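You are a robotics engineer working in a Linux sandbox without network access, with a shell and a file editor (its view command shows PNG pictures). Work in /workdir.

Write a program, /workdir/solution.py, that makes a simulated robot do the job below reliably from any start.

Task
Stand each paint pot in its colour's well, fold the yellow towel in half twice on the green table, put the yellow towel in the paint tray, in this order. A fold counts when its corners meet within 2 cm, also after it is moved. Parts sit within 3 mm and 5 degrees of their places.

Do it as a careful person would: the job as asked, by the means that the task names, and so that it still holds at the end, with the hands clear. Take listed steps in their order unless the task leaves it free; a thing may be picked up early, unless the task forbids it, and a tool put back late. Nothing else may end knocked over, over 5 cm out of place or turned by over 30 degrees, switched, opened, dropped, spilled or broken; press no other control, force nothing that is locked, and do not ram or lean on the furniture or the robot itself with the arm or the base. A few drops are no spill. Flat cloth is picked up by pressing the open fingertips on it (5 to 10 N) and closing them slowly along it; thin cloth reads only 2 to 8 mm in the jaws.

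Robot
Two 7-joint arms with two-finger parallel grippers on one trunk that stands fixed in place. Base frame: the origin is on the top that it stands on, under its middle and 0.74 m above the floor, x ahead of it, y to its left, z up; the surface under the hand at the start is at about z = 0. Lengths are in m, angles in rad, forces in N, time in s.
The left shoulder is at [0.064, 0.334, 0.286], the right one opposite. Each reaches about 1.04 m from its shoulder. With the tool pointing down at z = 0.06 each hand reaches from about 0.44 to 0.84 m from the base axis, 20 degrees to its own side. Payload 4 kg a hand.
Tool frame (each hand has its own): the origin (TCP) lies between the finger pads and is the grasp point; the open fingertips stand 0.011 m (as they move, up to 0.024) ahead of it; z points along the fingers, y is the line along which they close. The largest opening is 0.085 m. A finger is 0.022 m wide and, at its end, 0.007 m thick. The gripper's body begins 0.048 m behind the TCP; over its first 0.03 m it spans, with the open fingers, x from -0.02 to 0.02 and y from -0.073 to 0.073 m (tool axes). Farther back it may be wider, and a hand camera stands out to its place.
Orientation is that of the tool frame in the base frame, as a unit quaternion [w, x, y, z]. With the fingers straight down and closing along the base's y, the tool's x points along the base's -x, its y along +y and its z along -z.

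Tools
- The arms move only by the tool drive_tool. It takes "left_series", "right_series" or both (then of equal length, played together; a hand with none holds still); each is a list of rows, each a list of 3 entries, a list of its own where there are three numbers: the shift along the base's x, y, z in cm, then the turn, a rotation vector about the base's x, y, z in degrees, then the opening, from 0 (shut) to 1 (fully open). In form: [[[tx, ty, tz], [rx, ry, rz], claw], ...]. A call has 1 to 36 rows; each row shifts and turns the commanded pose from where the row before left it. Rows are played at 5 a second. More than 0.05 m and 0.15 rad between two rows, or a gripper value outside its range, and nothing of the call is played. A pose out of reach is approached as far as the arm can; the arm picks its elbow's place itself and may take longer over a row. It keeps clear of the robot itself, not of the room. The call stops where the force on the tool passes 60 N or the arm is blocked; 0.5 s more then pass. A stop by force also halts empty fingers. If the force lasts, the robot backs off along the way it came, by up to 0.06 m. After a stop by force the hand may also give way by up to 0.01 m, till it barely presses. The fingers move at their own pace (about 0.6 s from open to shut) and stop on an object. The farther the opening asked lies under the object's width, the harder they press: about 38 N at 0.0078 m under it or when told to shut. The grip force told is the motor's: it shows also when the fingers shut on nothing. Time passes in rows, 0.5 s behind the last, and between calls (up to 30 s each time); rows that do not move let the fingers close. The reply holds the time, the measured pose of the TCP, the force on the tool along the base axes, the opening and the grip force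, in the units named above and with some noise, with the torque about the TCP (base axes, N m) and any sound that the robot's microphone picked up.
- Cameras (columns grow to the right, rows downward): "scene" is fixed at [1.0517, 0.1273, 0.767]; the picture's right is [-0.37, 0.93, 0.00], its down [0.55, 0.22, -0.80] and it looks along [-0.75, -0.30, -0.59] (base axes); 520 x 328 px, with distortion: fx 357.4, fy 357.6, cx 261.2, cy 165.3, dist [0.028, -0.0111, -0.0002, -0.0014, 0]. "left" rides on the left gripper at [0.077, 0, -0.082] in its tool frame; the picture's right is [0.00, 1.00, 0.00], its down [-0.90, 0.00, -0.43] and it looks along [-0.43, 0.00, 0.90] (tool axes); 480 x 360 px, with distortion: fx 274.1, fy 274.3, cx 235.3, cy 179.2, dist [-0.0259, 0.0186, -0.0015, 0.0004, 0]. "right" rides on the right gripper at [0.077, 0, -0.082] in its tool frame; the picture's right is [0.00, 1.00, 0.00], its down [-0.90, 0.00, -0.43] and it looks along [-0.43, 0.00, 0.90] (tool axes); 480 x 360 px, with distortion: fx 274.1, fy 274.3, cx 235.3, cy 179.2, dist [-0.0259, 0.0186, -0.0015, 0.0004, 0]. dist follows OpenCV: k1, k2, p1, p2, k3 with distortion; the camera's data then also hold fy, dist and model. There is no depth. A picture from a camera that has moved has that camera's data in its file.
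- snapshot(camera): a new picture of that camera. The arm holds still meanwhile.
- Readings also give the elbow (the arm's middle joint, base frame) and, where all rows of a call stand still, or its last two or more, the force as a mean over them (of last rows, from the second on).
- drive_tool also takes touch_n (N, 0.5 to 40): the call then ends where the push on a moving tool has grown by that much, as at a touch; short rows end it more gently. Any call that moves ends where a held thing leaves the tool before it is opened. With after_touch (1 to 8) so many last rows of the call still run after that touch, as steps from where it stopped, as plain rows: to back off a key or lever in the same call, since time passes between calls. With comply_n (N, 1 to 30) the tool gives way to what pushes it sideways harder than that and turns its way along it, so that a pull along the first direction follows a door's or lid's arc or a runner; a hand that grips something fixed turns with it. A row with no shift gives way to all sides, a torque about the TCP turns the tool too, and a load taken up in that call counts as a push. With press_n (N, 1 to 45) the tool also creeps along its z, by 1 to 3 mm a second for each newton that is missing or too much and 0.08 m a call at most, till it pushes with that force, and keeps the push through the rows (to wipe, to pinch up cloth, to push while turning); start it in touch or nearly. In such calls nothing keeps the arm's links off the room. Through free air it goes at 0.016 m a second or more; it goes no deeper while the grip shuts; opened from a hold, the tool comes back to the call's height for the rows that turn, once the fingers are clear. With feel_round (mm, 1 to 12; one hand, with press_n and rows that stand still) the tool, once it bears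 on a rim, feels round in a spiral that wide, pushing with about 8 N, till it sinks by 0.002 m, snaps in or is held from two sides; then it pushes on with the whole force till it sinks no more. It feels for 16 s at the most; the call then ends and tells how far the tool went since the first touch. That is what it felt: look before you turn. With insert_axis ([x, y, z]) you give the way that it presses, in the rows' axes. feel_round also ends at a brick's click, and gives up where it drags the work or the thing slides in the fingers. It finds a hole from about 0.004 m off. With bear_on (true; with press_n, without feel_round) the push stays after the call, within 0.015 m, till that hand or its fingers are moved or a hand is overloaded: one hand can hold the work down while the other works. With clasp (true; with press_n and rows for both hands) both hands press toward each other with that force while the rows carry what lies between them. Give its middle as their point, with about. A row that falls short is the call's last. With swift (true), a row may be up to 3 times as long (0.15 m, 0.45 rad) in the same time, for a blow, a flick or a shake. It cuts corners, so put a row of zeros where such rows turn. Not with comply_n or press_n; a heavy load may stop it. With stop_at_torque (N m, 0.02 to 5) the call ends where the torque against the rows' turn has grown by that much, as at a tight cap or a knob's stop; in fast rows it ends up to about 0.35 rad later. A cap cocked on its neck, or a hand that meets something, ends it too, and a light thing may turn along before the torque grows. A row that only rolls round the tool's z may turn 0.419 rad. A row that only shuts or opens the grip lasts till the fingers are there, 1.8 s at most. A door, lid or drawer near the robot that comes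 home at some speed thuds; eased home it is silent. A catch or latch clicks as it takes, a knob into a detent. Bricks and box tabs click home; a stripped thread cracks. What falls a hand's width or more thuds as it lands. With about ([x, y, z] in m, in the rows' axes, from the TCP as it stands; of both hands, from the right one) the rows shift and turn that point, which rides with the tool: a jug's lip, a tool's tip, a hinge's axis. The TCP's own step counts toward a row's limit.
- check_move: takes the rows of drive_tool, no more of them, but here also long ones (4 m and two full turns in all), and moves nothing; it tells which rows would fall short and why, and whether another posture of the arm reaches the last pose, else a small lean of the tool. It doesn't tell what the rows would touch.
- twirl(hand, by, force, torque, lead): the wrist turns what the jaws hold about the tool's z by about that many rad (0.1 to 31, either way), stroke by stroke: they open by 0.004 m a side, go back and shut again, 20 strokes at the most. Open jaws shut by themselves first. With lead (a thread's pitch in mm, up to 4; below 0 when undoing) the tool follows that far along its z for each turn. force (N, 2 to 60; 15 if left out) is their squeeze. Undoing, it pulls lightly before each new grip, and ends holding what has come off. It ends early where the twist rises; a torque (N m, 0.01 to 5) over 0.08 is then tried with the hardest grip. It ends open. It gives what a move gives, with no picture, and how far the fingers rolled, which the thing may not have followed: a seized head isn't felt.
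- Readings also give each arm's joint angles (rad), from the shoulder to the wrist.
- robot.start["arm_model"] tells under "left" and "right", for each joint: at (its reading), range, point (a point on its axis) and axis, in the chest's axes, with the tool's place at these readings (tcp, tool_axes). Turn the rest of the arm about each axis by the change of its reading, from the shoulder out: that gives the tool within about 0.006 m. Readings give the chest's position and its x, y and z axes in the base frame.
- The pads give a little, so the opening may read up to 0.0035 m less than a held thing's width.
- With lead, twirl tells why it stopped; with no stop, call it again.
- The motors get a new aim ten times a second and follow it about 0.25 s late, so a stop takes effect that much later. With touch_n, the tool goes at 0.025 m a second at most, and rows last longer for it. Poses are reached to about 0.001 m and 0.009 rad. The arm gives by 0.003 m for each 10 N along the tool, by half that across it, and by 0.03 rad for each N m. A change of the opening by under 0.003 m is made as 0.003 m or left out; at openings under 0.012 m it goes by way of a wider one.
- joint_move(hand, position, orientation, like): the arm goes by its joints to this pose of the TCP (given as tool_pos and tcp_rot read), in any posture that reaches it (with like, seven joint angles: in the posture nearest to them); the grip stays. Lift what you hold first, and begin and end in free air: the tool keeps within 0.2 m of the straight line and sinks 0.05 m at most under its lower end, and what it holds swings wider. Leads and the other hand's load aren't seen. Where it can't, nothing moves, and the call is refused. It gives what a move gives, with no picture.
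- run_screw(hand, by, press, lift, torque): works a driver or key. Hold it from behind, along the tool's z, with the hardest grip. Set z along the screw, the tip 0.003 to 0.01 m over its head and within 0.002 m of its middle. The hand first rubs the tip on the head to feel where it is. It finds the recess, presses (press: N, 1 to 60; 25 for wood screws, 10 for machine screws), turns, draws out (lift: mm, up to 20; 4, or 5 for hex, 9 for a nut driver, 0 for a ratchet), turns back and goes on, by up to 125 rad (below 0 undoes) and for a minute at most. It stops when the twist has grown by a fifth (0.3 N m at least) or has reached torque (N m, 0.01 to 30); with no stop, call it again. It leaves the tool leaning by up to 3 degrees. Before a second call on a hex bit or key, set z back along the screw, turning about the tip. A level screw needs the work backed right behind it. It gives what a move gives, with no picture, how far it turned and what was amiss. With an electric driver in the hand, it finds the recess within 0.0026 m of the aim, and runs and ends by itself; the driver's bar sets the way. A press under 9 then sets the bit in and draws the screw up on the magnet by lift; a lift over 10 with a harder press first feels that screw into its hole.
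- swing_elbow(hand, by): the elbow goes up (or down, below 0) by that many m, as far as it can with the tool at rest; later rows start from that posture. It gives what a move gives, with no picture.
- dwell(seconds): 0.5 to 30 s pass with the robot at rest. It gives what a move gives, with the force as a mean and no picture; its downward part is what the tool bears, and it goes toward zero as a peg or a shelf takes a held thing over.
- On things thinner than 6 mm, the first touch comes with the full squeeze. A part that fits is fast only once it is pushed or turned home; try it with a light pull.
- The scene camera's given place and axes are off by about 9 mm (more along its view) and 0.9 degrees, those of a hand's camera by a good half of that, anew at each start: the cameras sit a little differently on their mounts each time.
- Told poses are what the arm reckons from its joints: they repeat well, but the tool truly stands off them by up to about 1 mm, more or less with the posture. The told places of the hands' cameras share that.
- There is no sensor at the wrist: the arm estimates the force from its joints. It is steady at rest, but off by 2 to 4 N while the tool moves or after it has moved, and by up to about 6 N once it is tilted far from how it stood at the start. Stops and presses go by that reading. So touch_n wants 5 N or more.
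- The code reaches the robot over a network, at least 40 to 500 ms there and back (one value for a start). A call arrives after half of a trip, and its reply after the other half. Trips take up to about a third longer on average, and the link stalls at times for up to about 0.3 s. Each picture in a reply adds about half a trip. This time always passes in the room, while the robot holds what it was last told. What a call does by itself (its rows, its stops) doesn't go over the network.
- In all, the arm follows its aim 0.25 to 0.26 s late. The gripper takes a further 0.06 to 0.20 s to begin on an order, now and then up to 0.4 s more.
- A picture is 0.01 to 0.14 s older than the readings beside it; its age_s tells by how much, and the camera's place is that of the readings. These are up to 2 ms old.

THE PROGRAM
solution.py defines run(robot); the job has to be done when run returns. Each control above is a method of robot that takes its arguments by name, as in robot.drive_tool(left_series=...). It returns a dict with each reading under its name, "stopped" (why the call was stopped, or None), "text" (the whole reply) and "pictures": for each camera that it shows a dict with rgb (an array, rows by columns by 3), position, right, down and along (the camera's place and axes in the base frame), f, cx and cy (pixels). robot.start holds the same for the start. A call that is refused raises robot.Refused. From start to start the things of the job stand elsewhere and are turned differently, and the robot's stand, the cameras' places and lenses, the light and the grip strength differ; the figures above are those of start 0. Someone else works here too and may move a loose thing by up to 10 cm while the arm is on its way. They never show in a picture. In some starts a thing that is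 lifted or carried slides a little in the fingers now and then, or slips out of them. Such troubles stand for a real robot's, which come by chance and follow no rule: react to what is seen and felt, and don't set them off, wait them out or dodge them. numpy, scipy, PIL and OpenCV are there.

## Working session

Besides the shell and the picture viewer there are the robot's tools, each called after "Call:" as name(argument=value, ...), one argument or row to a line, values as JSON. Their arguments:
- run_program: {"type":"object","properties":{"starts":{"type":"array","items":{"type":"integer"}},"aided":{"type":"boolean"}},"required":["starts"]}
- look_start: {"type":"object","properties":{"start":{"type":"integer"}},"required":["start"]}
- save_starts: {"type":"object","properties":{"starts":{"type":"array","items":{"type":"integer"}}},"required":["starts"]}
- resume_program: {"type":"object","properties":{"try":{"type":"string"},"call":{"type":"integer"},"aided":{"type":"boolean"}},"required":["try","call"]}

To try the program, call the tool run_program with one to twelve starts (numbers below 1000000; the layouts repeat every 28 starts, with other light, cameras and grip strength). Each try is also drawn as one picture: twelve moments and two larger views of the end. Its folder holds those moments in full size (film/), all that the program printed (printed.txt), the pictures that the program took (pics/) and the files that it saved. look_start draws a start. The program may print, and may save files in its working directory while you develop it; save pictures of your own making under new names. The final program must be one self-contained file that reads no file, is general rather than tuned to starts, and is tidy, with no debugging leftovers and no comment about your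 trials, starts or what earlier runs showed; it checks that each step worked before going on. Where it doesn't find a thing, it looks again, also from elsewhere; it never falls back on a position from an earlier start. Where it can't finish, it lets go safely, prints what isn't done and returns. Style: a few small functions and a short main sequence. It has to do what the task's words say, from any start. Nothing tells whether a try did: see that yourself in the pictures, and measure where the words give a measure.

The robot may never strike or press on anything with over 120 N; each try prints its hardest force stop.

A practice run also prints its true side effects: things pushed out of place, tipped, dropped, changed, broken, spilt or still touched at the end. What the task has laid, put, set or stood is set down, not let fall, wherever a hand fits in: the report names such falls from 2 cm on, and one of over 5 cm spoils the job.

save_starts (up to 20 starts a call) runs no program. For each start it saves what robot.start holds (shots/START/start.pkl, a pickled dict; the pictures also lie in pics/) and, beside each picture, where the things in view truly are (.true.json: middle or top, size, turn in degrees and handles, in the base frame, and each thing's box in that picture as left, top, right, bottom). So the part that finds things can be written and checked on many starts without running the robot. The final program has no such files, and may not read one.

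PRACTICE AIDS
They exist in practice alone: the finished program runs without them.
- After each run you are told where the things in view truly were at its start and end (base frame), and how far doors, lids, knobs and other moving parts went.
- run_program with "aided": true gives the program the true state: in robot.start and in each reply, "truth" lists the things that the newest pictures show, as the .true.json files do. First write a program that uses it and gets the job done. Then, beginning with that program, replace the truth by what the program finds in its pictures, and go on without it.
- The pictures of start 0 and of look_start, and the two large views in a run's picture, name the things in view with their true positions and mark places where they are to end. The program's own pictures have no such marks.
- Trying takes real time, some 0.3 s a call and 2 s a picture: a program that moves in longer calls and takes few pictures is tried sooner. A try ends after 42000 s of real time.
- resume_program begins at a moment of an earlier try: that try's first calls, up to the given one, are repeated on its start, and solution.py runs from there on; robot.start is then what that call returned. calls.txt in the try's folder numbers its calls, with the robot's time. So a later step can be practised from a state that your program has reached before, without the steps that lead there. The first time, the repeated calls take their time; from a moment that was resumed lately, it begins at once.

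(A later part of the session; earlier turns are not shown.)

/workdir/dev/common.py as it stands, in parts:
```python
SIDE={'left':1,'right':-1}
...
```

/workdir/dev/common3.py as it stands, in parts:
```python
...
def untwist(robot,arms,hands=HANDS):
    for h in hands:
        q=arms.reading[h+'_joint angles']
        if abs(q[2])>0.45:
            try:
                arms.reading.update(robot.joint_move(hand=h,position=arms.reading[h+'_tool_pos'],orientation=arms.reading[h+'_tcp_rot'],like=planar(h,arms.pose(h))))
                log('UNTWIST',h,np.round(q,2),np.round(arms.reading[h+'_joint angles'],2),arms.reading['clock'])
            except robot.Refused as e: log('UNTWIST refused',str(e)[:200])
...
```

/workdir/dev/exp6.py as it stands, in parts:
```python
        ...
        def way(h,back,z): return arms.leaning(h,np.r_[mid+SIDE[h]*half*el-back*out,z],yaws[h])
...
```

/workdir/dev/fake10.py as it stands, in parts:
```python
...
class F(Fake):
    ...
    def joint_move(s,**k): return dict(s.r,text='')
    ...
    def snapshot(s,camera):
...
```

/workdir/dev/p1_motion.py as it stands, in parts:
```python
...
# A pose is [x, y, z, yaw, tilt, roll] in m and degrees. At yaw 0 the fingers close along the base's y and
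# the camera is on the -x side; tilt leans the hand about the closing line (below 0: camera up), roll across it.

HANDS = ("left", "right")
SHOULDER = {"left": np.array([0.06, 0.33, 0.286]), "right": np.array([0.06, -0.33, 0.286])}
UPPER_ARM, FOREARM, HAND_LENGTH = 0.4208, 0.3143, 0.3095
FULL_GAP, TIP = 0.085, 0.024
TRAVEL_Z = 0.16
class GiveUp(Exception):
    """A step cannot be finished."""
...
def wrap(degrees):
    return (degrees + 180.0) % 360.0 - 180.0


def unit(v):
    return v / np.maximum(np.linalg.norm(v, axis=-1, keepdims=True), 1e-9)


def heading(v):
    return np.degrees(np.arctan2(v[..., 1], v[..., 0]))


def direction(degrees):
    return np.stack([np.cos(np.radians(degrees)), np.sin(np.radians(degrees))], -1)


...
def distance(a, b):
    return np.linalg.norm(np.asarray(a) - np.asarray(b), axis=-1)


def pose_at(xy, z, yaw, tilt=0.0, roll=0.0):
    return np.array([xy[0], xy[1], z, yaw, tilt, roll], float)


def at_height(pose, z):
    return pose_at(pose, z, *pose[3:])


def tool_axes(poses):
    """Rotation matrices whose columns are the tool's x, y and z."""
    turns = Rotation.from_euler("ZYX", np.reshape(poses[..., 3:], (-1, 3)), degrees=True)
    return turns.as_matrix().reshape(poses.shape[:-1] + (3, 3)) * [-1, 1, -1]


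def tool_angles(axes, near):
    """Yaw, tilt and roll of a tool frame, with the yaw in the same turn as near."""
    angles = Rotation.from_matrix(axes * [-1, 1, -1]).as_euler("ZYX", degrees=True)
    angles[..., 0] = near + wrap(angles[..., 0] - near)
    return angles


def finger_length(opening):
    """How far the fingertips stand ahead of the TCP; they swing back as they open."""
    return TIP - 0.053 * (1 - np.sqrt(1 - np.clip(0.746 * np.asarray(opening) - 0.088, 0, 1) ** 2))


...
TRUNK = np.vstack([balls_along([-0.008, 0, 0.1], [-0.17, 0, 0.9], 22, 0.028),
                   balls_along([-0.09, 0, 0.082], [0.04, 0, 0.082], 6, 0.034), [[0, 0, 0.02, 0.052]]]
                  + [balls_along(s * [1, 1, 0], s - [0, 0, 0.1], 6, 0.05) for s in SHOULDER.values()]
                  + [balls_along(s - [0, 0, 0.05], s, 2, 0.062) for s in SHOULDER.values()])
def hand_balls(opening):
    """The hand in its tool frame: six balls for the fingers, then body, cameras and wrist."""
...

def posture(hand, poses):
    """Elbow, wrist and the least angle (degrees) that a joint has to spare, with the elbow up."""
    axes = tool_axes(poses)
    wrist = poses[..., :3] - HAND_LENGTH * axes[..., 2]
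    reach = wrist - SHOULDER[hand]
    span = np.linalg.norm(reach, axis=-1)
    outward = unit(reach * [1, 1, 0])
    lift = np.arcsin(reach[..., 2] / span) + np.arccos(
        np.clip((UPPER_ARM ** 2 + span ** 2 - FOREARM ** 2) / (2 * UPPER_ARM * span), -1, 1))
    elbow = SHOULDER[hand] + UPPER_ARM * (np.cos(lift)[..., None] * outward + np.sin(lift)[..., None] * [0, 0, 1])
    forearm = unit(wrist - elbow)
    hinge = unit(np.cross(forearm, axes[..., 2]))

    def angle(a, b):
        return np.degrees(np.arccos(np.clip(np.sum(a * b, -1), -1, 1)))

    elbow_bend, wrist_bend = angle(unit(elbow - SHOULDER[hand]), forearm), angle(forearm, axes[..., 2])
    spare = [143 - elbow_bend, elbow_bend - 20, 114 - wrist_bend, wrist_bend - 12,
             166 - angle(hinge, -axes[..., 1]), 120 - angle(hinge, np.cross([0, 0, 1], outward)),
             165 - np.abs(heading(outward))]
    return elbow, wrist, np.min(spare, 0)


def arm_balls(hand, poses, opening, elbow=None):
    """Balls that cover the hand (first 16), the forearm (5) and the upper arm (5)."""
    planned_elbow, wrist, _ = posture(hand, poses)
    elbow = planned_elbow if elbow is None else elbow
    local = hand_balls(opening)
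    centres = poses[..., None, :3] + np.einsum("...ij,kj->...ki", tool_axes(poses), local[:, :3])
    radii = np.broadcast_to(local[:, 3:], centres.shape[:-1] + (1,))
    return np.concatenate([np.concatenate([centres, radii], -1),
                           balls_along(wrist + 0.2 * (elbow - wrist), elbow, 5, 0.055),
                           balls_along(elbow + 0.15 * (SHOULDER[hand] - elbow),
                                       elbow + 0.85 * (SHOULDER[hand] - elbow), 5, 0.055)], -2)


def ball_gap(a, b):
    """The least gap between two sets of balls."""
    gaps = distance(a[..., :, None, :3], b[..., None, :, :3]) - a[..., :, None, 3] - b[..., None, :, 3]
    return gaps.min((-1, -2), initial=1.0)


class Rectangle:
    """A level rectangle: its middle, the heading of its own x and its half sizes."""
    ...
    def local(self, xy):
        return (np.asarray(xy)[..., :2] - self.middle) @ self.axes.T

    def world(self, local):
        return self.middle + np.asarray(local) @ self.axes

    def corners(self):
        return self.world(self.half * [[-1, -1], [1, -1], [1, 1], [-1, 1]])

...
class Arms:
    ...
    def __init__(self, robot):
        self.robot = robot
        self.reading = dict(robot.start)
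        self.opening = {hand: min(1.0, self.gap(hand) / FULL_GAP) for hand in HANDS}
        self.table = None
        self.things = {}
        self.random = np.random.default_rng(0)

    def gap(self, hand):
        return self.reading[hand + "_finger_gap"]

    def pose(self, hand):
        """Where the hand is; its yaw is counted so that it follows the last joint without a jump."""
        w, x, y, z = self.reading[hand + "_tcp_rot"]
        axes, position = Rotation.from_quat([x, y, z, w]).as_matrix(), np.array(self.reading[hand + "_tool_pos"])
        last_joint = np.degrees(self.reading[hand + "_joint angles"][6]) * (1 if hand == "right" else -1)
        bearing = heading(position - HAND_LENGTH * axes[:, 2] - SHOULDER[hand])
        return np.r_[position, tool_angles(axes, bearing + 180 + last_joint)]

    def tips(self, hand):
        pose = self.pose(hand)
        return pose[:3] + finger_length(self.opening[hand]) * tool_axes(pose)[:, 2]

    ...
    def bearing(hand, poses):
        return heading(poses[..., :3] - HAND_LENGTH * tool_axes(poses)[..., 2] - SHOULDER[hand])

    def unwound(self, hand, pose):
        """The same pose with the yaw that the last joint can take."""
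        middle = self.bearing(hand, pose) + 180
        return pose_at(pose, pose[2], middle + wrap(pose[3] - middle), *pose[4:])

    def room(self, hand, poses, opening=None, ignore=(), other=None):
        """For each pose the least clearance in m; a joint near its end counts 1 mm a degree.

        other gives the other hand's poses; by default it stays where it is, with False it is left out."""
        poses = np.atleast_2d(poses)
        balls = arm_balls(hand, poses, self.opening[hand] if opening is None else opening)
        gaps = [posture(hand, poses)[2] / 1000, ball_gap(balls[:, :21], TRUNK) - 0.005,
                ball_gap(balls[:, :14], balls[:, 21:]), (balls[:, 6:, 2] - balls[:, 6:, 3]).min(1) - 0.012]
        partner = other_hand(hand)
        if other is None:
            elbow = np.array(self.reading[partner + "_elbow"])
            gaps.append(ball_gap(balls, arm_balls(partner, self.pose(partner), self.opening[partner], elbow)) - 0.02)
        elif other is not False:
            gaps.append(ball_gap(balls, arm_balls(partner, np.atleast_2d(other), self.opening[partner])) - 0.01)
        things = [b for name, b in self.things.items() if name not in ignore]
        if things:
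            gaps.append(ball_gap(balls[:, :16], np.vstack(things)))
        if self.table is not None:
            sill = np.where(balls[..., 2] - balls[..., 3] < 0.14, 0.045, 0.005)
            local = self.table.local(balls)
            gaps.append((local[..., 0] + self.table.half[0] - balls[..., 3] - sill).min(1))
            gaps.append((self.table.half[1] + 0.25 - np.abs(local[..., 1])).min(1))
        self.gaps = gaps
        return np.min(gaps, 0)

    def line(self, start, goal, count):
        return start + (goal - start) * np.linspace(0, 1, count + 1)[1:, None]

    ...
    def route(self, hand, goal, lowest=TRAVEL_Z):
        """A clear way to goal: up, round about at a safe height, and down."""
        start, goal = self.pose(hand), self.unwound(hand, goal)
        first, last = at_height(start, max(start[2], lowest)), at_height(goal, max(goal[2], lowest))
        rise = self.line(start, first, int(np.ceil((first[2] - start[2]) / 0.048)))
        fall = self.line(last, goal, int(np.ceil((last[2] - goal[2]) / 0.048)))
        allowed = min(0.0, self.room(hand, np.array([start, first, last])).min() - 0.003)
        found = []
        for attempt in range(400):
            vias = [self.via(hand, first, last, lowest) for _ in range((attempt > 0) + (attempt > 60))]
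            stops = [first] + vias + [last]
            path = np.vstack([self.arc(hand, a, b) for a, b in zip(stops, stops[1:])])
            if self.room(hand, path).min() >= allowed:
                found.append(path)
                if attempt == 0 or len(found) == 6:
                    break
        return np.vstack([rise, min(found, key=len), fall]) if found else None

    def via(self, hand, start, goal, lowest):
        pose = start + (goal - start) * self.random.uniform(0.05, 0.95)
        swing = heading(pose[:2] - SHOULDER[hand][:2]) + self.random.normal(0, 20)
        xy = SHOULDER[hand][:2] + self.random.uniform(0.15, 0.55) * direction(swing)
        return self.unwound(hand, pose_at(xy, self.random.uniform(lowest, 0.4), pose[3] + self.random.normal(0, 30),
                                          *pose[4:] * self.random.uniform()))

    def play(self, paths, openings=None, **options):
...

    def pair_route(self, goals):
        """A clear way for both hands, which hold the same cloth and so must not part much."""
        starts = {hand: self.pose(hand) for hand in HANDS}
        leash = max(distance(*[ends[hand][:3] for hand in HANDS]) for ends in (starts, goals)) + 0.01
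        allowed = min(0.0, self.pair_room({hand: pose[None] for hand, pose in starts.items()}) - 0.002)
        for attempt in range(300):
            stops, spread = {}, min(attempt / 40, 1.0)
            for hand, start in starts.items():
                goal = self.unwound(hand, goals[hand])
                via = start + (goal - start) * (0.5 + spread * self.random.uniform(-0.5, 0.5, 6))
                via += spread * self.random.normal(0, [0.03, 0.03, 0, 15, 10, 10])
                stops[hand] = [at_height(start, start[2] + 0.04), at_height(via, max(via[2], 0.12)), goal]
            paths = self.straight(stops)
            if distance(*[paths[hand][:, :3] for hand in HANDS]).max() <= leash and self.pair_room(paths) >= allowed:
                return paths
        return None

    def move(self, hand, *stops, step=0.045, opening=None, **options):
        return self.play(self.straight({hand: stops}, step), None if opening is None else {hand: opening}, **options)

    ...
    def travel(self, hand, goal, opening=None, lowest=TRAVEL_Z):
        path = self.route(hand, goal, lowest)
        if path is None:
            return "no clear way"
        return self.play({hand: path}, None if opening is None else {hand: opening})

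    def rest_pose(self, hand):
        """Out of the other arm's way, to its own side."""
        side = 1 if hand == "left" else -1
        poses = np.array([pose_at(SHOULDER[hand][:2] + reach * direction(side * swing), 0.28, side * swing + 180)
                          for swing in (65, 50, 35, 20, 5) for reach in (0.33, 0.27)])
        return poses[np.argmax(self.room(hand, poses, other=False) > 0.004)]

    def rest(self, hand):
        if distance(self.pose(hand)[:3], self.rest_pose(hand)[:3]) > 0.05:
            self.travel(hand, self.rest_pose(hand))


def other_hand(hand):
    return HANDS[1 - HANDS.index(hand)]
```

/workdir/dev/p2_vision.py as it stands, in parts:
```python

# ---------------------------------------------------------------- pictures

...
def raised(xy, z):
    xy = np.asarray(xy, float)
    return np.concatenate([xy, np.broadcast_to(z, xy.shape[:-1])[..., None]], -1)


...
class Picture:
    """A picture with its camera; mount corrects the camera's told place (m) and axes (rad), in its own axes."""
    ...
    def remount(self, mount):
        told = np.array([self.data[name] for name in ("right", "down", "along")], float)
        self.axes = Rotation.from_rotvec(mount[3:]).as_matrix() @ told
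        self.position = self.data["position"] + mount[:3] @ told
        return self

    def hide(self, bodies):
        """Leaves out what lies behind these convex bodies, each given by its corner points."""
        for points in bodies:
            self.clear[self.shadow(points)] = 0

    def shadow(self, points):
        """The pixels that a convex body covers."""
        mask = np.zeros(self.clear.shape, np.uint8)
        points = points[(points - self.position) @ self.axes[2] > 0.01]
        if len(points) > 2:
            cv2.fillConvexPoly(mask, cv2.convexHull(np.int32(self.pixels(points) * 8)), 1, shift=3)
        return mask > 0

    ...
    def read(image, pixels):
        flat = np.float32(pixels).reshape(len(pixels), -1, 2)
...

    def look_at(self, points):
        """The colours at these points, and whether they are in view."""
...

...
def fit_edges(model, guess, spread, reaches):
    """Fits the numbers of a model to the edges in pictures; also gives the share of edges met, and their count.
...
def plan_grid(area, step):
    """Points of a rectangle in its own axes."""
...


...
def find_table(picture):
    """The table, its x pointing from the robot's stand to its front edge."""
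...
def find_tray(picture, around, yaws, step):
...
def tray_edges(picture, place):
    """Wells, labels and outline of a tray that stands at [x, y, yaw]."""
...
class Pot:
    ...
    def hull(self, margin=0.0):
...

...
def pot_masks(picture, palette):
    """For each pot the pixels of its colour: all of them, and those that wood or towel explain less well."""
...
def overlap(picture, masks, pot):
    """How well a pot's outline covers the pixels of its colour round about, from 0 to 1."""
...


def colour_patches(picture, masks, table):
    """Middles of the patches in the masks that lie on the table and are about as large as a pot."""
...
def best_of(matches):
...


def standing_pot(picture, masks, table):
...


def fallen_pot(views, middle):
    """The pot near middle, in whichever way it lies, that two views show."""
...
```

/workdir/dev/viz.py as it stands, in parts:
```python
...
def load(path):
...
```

View /workdir/viz/lying.png

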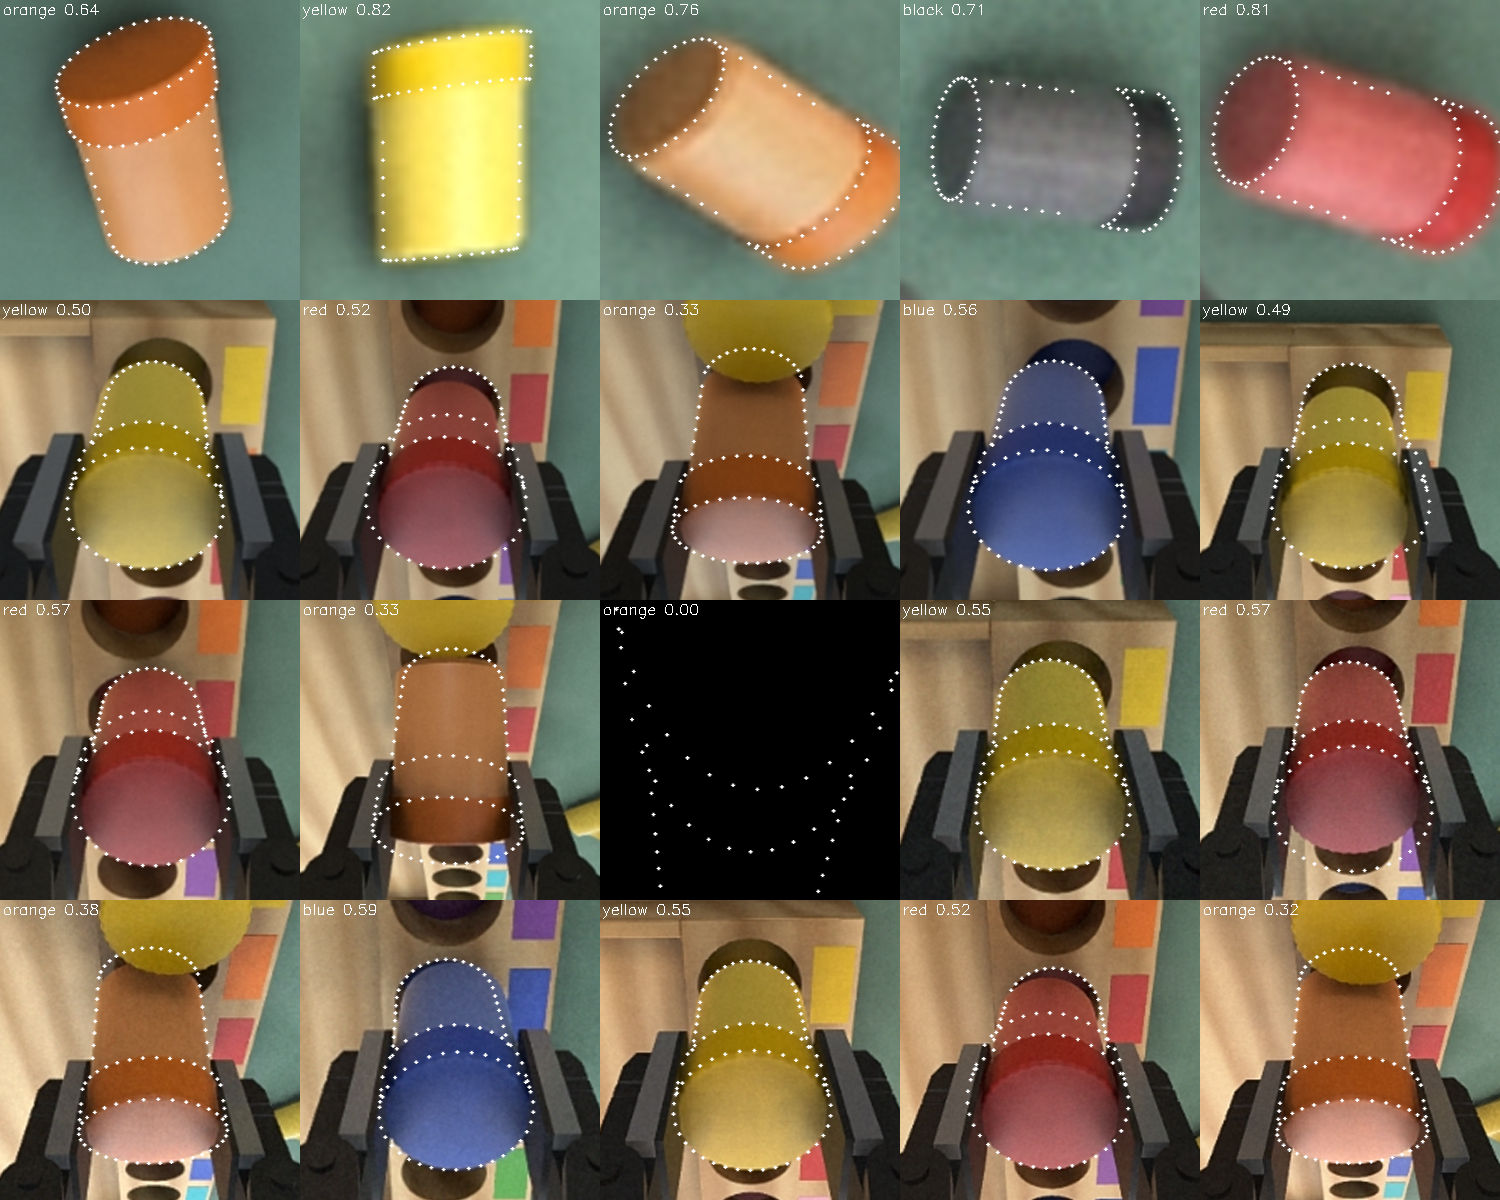

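```bash
cd /workdir; cp dev/p1_motion.py dev/p1_old2.py; python3 - <<'E'
s=open('dev/p1_motion.py').read()
s=s.replace("""# the camera is on the -x side; tilt leans the hand about the closing line (below 0: camera up), roll across it.""",
"""# the camera is on the -x side; tilt leans the hand about the closing line (below 0: to the camera's side), and
# roll leans it across that line.""")
s=s.replace('''        self.things = {}
        self.random''','''        self.things = {}
        self.load = {}
        self.random''')
s=s.replace('''        if things:
            gaps.append(ball_gap(balls[:, :16], np.vstack(things)))
''','''        if things:
            gaps.append(ball_gap(balls[:, :16], np.vstack(things)))
        if hand in self.load:
            gaps.append(ball_gap(carried(poses, self.load[hand]), np.vstack(things + [TRUNK])))
''')
s=s.replace('''    local = hand_balls(opening)
    centres = poses[..., None, :3] + np.einsum("...ij,kj->...ki", tool_axes(poses), local[:, :3])
    radii = np.broadcast_to(local[:, 3:], centres.shape[:-1] + (1,))
    return np.concatenate([np.concatenate([centres, radii], -1),
''','''    return np.concatenate([carried(poses, hand_balls(opening)),
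''')
s=s.replace('''def posture(hand, poses):''','''def carried(poses, local):
    """Points or balls of the tool frame in the base frame."""
    centres = poses[..., None, :3] + np.einsum("...ij,kj->...ki", tool_axes(poses), local[:, :3])
    return np.concatenate([centres, np.broadcast_to(local[:, 3:], centres.shape[:-1] + local[0, 3:].shape)], -1)


def posture(hand, poses):''')
s=s.replace('''        return np.vstack([rise, min(found, key=len), fall]) if found else None
''','''        if found:
            return np.vstack([rise, min(found, key=lambda path: len(path) + 100 * path[:, 2].mean()), fall])
        return None
''')
s=s.replace('''        return self.unwound(hand, pose_at(xy, self.random.uniform(lowest, 0.4), pose[3] + self.random.normal(0, 30),
                                          *pose[4:] * self.random.uniform()))
''','''        return self.unwound(hand, pose_at(xy, lowest + 0.28 * self.random.uniform() ** 3,
                                          pose[3] + self.random.normal(0, 30), *pose[4:] * self.random.uniform()))
''')
a=s.index("    def pair_route("); b=s.index("    def move(self")
s=s[:a]+s[b:]
s=s.replace('''    def rest_pose(self, hand):''','''    def untwist(self, hand):
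        """Brings the elbow back over the arm's foot when it has drifted aside."""
        if abs(self.reading[hand + "_joint angles"][2]) < 0.45 or self.tips(hand)[2] < 0.07:
            return
        pose, side = self.pose(hand), SIDE[hand]
        (elbow, wrist, _), bearing = posture(hand, pose), self.bearing(hand, pose)
        upper, fore = unit(elbow - SHOULDER[hand]), unit(wrist - elbow)
        like = [-side * np.radians(bearing), np.arcsin(upper[:2] @ direction(bearing)), 0, np.arccos(upper @ fore), 0,
                np.arccos(fore @ tool_axes(pose)[:, 2]), -side * np.radians(wrap(pose[3] - bearing - 180))]
        try:
            self.reading.update(self.robot.joint_move(hand=hand, position=self.reading[hand + "_tool_pos"],
                                                      orientation=self.reading[hand + "_tcp_rot"],
                                                      like=[float(angle) for angle in like]))
        except self.robot.Refused:
            pass

    def go(self, hand, goal, opening=None, lowest=TRAVEL_Z):
        """Takes an empty hand to goal with the other one out of its way; returns why it did not get there."""
        self.rest(other_hand(hand))
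        self.untwist(hand)
        stopped = self.travel(hand, goal, opening, lowest)
        if stopped:
            self.travel(hand, self.rest_pose(hand))
            self.untwist(hand)
            stopped = self.travel(hand, goal, opening, lowest)
        return stopped

    def rest_pose(self, hand):''')
s=s.replace('''        side = 1 if hand == "left" else -1
        poses = np.array([pose_at(SHOULDER''','''        side = SIDE[hand]
        poses = np.array([pose_at(SHOULDER''')
s=s.replace('''HANDS = ("left", "right")
''','''HANDS, SIDE = ("left", "right"), {"left": 1, "right": -1}
''')
s=s.replace('''* (1 if hand == "right" else -1)''','''* -SIDE[hand]''')
s=s.replace('''            self.travel(hand, self.rest_pose(hand))


def other''','''            self.travel(hand, self.rest_pose(hand))
            self.untwist(hand)


def other''')
open('dev/p1_motion.py','w').write(s)
E
cat > dev/p3_pots.py <<'E'


# ---------------------------------------------------------------- looking about

CAMERA, SIGHT = np.array([0.077, 0.0, -0.082]), np.array([-0.29, 0.0, 0.957])
BALL = unit(np.array([p for p in np.ndindex(3, 3, 3) if p != (1, 1, 1)]) - 1.0)


def view_pose(arms, hand, xy, height, twist=None):
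    """The cost and pose for seeing xy from a height, with the last joint near twist; (inf, None) without one."""
    poses = np.array([pose_at(xy, 0, yaw, tilt) for yaw in range(0, 360, 15) for tilt in (0, 12, -12, 25, -25, 38, 50)])
    axes = tool_axes(poses)
    sight = axes @ SIGHT
    poses[:, :3] += sight * height / sight[:, 2:] - axes @ CAMERA
    if twist is None:
        twist = arms.twist(hand, arms.pose(hand))
    costs = np.abs(poses[:, 4]) / 12 + np.abs(arms.twist(hand, poses) - twist) / 60
    costs[arms.room(hand, poses, 1.0, other=False) < 0.006] = np.inf
    return (costs.min(), poses[np.argmin(costs)]) if np.isfinite(costs.min()) else (np.inf, None)


class Eyes:
    """Looks through the cameras and keeps what they have shown of the tray and the pots."""

    def __init__(self, arms):
        self.arms = arms
        self.mounts = {camera: np.zeros(6) for camera in HANDS + ("scene",)}
        self.balance = {camera: (0, 0, 5) for camera in self.mounts}
        self.tray = self.palette = None
        self.pots, self.seated = {}, set()
        self.hand = HANDS[0]

    def robot_parts(self, camera):
        """Convex bodies for the parts of the robot that may stand in a camera's way."""
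        arms, balls, fingers = self.arms, [TRUNK], []
        for hand in HANDS:
            pose, half = arms.pose(hand), arms.gap(hand) / 2
            own = arm_balls(hand, pose, arms.opening[hand], np.array(arms.reading[hand + "_elbow"]))
            balls.append(own[21:] if hand == camera else own)
            tip = finger_length(2 * half / FULL_GAP) + 0.001
            boxes = (0.012, [half - 0.0005, half + 0.011], [-0.02, tip]), (0.02, [half, 0.075], [-0.06, -0.012])
            fingers += [carried(pose, np.array([[x, side * y, z] for x in (-wide, wide) for y in ys for z in zs]))
                        for side in (1, -1) for wide, ys, zs in boxes]
        return fingers + [ball[:3] + ball[3] * BALL for ball in np.vstack(balls)]

    def picture(self, camera):
        data = self.arms.robot.snapshot(camera=camera)["pictures"][camera]
        picture = Picture(data, self.mounts[camera], self.robot_parts(camera), self.balance[camera])
        self.balance[camera] = picture.balance
        return picture

    def look(self, xy, height, hands=HANDS, twist=None):
        """A hand camera's picture of a place, or None where no hand gets a view of it."""
        views = [(*view_pose(self.arms, hand, xy, height, twist), hand) for hand in hands]
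        for _, pose, hand in sorted(views, key=lambda view: view[0] + (view[2] != self.hand)):
            if pose is not None and not self.arms.go(hand, pose, 1.0):
                self.hand = hand
                return self.picture(hand)
        return None

    def find_workplace(self):
        """Finds table and tray roughly in the scene camera's picture."""
        for attempt in range(3):
            picture = self.picture("scene")
            table_score, self.arms.table = find_table(picture)
            tray_score, self.tray = find_tray(picture, Rectangle(self.arms.table.middle, 0, [0.5, 0.5]),
                                              range(0, 360, 5), 0.006)
            self.note_towel(picture)
            if table_score > 0.25 and tray_score > 0.4:
                return
            self.arms.rest(HANDS[attempt % 2])
        raise GiveUp("the green table with the paint tray was not found")

    def tray_views(self, hand):
        """Pictures of the wells with the hand turned in different ways, each with the tray's place in it."""
        views = []
        for twist in (0, -110, 110):
            picture = self.look(self.tray.world([0.02, -0.06]), 0.33, [hand], twist)
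            if picture is not None:
                _, tray = find_tray(picture, Rectangle(self.tray.middle, 0, [0.09, 0.09]),
                                    self.tray.yaw + np.arange(-9, 10, 1.5), 0.002)
                place, share, count = fit_edges(lambda numbers: [tray_edges(picture, numbers)], tray.place(),
                                                np.array([0.01, 0.01, 3]), (5, 3))
                if share > 0.3 and count > 100:
                    self.tray = Rectangle(place[:2], place[2], TRAY_HALF)
                    views.append((picture, place))
        return views

    def calibrate(self):
        """Measures the tray, the table's front edge and how the hand cameras sit, all from views of the tray."""
        order = sorted(HANDS, key=lambda hand: -distance(SHOULDER[hand][:2], self.tray.middle))
        views = [(hand, *view) for hand in order for view in self.tray_views(hand)]
        if len(views) < 2:
            raise GiveUp("the hand cameras did not find the paint tray")
        pictures = [picture for _, picture, _ in views]

        def model(numbers):
            return [tray_edges(picture.remount(numbers[3:].reshape(2, 6)[HANDS.index(hand)]), numbers[:3])
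                    for hand, picture, _ in views]

        guess = np.r_[np.median([place for *_, place in views], 0), np.zeros(12)]
        spread = np.r_[0.01, 0.01, 2, np.tile([0.004] * 3 + [0.008] * 3, 2)]
        numbers, share, _ = fit_edges(model, guess, spread, (9, 6, 4, 3, 2, 2))
        if share < 0.7:
            raise GiveUp("the views of the paint tray do not agree")
        model(numbers)
        self.tray, self.mounts["left"], self.mounts["right"] = Rectangle(numbers[:2], numbers[2], TRAY_HALF), *np.split(
            numbers[3:], 2)
        self.read_labels(pictures)
        self.measure_front_edge(pictures)

    def read_labels(self, pictures):
        points = raised(self.tray.world(LABELS[:, None] + [[-0.007, 0], [0, 0], [0.007, 0]]), TRAY_TOP)
        colours, seen = map(np.array, zip(*[picture.look_at(points) for picture in pictures]))
        if not seen.any((0, 2)).all():
            raise GiveUp("not all the wells' colours could be seen")
        self.palette = np.array([np.median(colours[:, k][seen[:, k]], 0) for k in range(len(WELLS))])

    def measure_front_edge(self, pictures):
        """Shifts and turns the table to where the green ends in these pictures."""
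        table, ends = self.arms.table, []
        grid = np.mgrid[-0.5:0.5:0.01, -0.07:0.07:0.001].transpose(1, 2, 0)[..., ::-1] + [TABLE_HALF[0], 0]
        for picture in pictures:
            colours, seen = picture.look_at(raised(table.world(grid), 0))
            green = (distance(colours[..., :2], TABLE_COLOUR[:2]) < 0.13) & seen
            last = np.maximum(grid.shape[1] - 1 - np.argmax(ndimage.binary_opening(green, np.ones((1, 6)))[:, ::-1], 1), 0)
            ends += [grid[row, k] for row, k in enumerate(last) if k < grid.shape[1] - 8 and seen[row, k:k + 8].all()]
        if len(ends) > 20:
            x, y = np.transpose(ends)
            slope, shift = least_squares(lambda line: line[0] * y + line[1] - x, [0, np.median(x)], loss="cauchy",
                                         f_scale=0.002).x
            self.arms.table = Rectangle(table.world([shift + 0.001 - TABLE_HALF[0], 0]),
                                        table.yaw - np.degrees(slope), TABLE_HALF)

    def follow_tray(self, picture):
        """Measures the tray anew in a close picture; False if it is no longer where it stood."""
        picture.hide(self.well(k).hull(0.003) for k in self.seated)
        place, share, count = fit_edges(lambda numbers: [tray_edges(picture, numbers)], self.tray.place(),
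                                        np.array([0.004, 0.004, 0.5]), (9, 4, 2))
        if share > 0.55 and count > 30:
            self.tray = Rectangle(place[:2], place[2], TRAY_HALF)
        return share > 0.55 and count > 30

    def well(self, number):
        """A pot as it stands in its well."""
        return Pot(raised(self.tray.world(WELLS[number]), TRAY_FLOOR + POT_HEIGHT / 2))

    def note_towel(self, picture):
        """Keeps the hands off the heap that the towel lies in."""
        grid = self.arms.table.world(plan_grid(self.arms.table, 0.003))
        colours, seen = picture.look_at(raised(grid, 0.025))
        heap = largest_patch(ndimage.binary_closing(is_yellow(colours) & seen & (self.tray.depth(grid) < 0), iterations=4))
        depth = ndimage.distance_transform_edt(heap)[::5, ::5] * 0.003
        self.arms.things["towel"] = np.c_[raised(grid[::5, ::5][depth > 0], 0), np.minimum(depth[depth > 0] + 0.025, 0.09)]

    def masks(self, picture):
        """The pots' colours in a picture, without the label and the well that share each."""
        masks = pot_masks(picture, self.palette)
        for number, (label, well) in enumerate(zip(LABELS, WELLS)):
            shapes = [Rectangle(label, 0, LABEL_HALF + 0.002).corners()]
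            if number not in self.seated:
                shapes.append(well + (WELL_RADIUS + 0.002) * direction(np.arange(0, 360, 30)))
            for shape in shapes:
                masks[number][:, picture.shadow(raised(self.tray.world(shape), TRAY_TOP))] = False
        return masks

    def keep(self, number, pot):
        """Notes where a pot is, or with None that it is not known."""
        self.pots.pop(number, None), self.arms.things.pop(number, None)
        if pot is not None:
            self.pots[number], self.arms.things[number] = pot, pot.balls()

    def note_pots(self, picture):
        """Notes the pots that stand on the table in a picture; gives their numbers."""
        masks, found = self.masks(picture), []
        for number in set(range(len(WELLS))) - self.seated:
            score, pot = standing_pot(picture, masks[number], self.arms.table)
            if score > 0.45 and self.tray.depth(pot.middle) < 0:
                self.keep(number, pot)
                found.append(number)
        return found

    def inspect(self, number, xy):
        """Measures a pot that may have fallen over near xy from two sides; None if it is not there."""
        first = self.look(xy, 0.24)
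        if first is None or not colour_patches(first, self.masks(first)[number], self.arms.table):
            return None
        twist = self.arms.twist(self.hand, self.arms.pose(self.hand))
        second = self.look(xy, 0.24, [self.hand], twist - np.copysign(120, twist)) or first
        views = [(picture, self.masks(picture)[number]) for picture in (first, second)]
        patches = [colour_patches(*view, self.arms.table) for view in views]
        crossings = sorted((crossing(first.position, a, second.position, b) for a in patches[0] for b in patches[1]),
                           key=lambda pair: pair[0])
        score, pot = best_of(fallen_pot(views, middle) for miss, middle in crossings[:3]
                             if miss < 0.012 and -0.01 < middle[2] < 0.11)
        return pot if score > 0.35 else None

    def search(self, number, near=None):
        """Looks for a pot near where it was, then where the scene camera shows its colour, then all over the table."""
        self.keep(number, None)
        if near is not None:
            self.keep(number, self.inspect(number, near))
        if number in self.pots:
            return
        scene, table = self.picture("scene"), self.arms.table
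        hints = [middle[:2] for middle in colour_patches(scene, pot_masks(scene, self.palette)[number], table)
                 if self.tray.depth(middle) < 0.0]
        places = [table.world([x, y]) for y in (-0.45, -0.15, 0.15, 0.45) for x in (0.22, 0.0, -0.2)]
        suspects = []
        for xy in hints[:3] + sorted(places, key=lambda xy: 0 if near is None else distance(xy, near)):
            picture = self.look(xy, 0.34)
            if picture is not None:
                if number in self.note_pots(picture):
                    return
                masks = self.masks(picture)[number]
                suspects += [(overlap(picture, masks, Pot(middle)), middle[:2])
                             for middle in colour_patches(picture, masks, table)]
        for _, xy in sorted(suspects, key=lambda suspect: -suspect[0])[:4]:
            if number not in self.pots:
                self.keep(number, self.inspect(number, xy))


# ---------------------------------------------------------------- the pots

POT_OPENING, POT_GRIP, CARRY_HEIGHT = 0.62, 0.3, 0.062


def holding_poses(pot, yaws):
    """Poses that hold a pot by its lid, and for each how far the hand leans against the pot's axis."""
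    yaws, against = [grid.ravel() for grid in np.meshgrid(yaws, np.arange(-168, 181, 12))]
    tilts = wrap(against + np.degrees(np.arctan2(direction(yaws) @ pot.axis[:2], pot.axis[2])))
    poses = np.c_[np.tile(pot.rim(POT_HEIGHT - LID_HEIGHT / 2, 0, 0), (len(yaws), 1)), yaws, tilts, 0 * yaws]
    poses[:, :3] -= 0.01 * tool_axes(poses)[..., 2]
    lowest = pot.hull()[:, 2].min() + 0.004 + TIP * np.cos(np.radians(tilts)) + 0.011 * np.abs(np.sin(np.radians(tilts)))
    poses[:, 2] = np.maximum(poses[:, 2], lowest)
    return poses[np.abs(tilts) <= 61], against[np.abs(tilts) <= 61]


def holds(arms, number, pot, yaws=None):
    """The best way to hold a pot at a place, as (cost, pose), for each hand and lean against the pot's axis."""
    if yaws is None:
        yaws = np.arange(0, 360, 15) if abs(pot.axis[2]) > 0.99 else heading(pot.axis) + np.array([0, 180])
    (poses, against), best = holding_poses(pot, yaws), {}
    for hand in HANDS:
        room = np.min([arms.room(hand, poses + [0, 0, rise, 0, 0, 0], POT_OPENING, [number], False)
                       for rise in (0, 0.03, CARRY_HEIGHT)], 0)
        costs = (np.abs(poses[:, 4]) / 12 + 400 * np.maximum(0.012 - room, 0) + np.abs(arms.twist(hand, poses)) / 90
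                 + distance(poses[:, :2], SHOULDER[hand][:2]))
        for k in sorted(np.flatnonzero(room > 0.001), key=lambda k: -costs[k]):
            best[hand, against[k]] = costs[k], poses[k]
    return best


def transfer(takes, puts, target):
    """The cheapest way to take and put with one grip: cost, hand, both poses and the target."""
    ways = [(takes[key][0] + puts[key][0], key[0], takes[key][1], puts[key][1], target) for key in takes if key in puts]
    return min(ways, key=lambda way: way[0], default=None)


def free_spots(arms, eyes, number):
    """Places on the table with room for a pot, the nearest to it first."""
    spots = arms.table.world(plan_grid(arms.table, 0.05).reshape(-1, 2))
    others = np.vstack([TRUNK] + [balls for name, balls in arms.things.items() if name != number])
    clear = ball_gap(raised(raised(spots, 0.02), 0.02)[:, None], others) > 0.035
    spots = spots[clear & (arms.table.depth(spots) > 0.07) & (eyes.tray.depth(spots) < -0.06)]
    return spots[np.argsort(distance(spots, eyes.pots[number].middle[:2]))]


def plan_move(arms, eyes, number):
    """Into the well if one grip can do that, else upright to a handier spot, else laid so that it can be stood up."""
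    pot, well = eyes.pots[number], eyes.well(number)
    takes, well_holds = holds(arms, number, pot), holds(arms, number, well, eyes.tray.yaw + np.array([0, 180]))
    direct = transfer(takes, well_holds, well) if pot.axis[2] > 0.9 else None
    if direct or not takes:
        return direct
    spots, ways = free_spots(arms, eyes, number), []
    for spot in spots:
        upright = Pot(raised(spot, POT_HEIGHT / 2))
        there = holds(arms, number, upright)
        first, second = transfer(takes, there, upright), transfer(there, well_holds, well)
        if first and second:
            ways.append((first[0] + second[0] + 10 * distance(spot, pot.middle[:2]), first))
        if len(ways) == 8:
            break
    for spot in spots[:0 if ways else 25]:
        there = holds(arms, number, Pot(raised(spot, POT_HEIGHT / 2)))
        for axis in raised(direction(np.arange(0, 360, 45)), 0):
            lying = Pot(raised(spot, LID_RADIUS), axis)
            first, second = transfer(takes, holds(arms, number, lying), lying), transfer(holds(arms, number, lying), there, None)
            if first and second:
                ways.append((first[0] + second[0], first))
    return min(ways, key=lambda way: way[0], default=(0, None))[1]


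def in_hand(pot, pose):
    axes = tool_axes(pose)
    return Pot((pot.middle - pose[:3]) @ axes, pot.axis @ axes)


def held_at(held, pose):
    axes = tool_axes(pose)
    return Pot(pose[:3] + axes @ held.middle, axes @ held.axis)


def pose_for(held, target, near):
    """The pose close to near that brings a held pot onto target."""
    turn = Rotation.align_vectors([target.axis], [held_at(held, near).axis])[0].as_matrix()
    pose = np.r_[near[:3], tool_angles(turn @ tool_axes(near), near[3])]
    pose[:3] += target.middle - held_at(held, pose).middle
    return pose


def lifted(pose, by):
    return at_height(pose, pose[2] + by)


def take_pot(arms, eyes, number):
    """Grips a pot after a last close look; gives the plan and how the pot sits in the hand, or None."""
    for _ in range(4):
        plan = plan_move(arms, eyes, number)
        if plan is None:
            return None
        hand, grip, pot = plan[1], plan[2], eyes.pots[number]
        if distance(arms.pose(hand), arms.unwound(hand, lifted(grip, CARRY_HEIGHT))) < 3 and sure:
            break
        if arms.go(hand, lifted(grip, CARRY_HEIGHT), POT_OPENING, grip[2] + CARRY_HEIGHT):
            return None
    return None
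E
```

```text
(no output)
```

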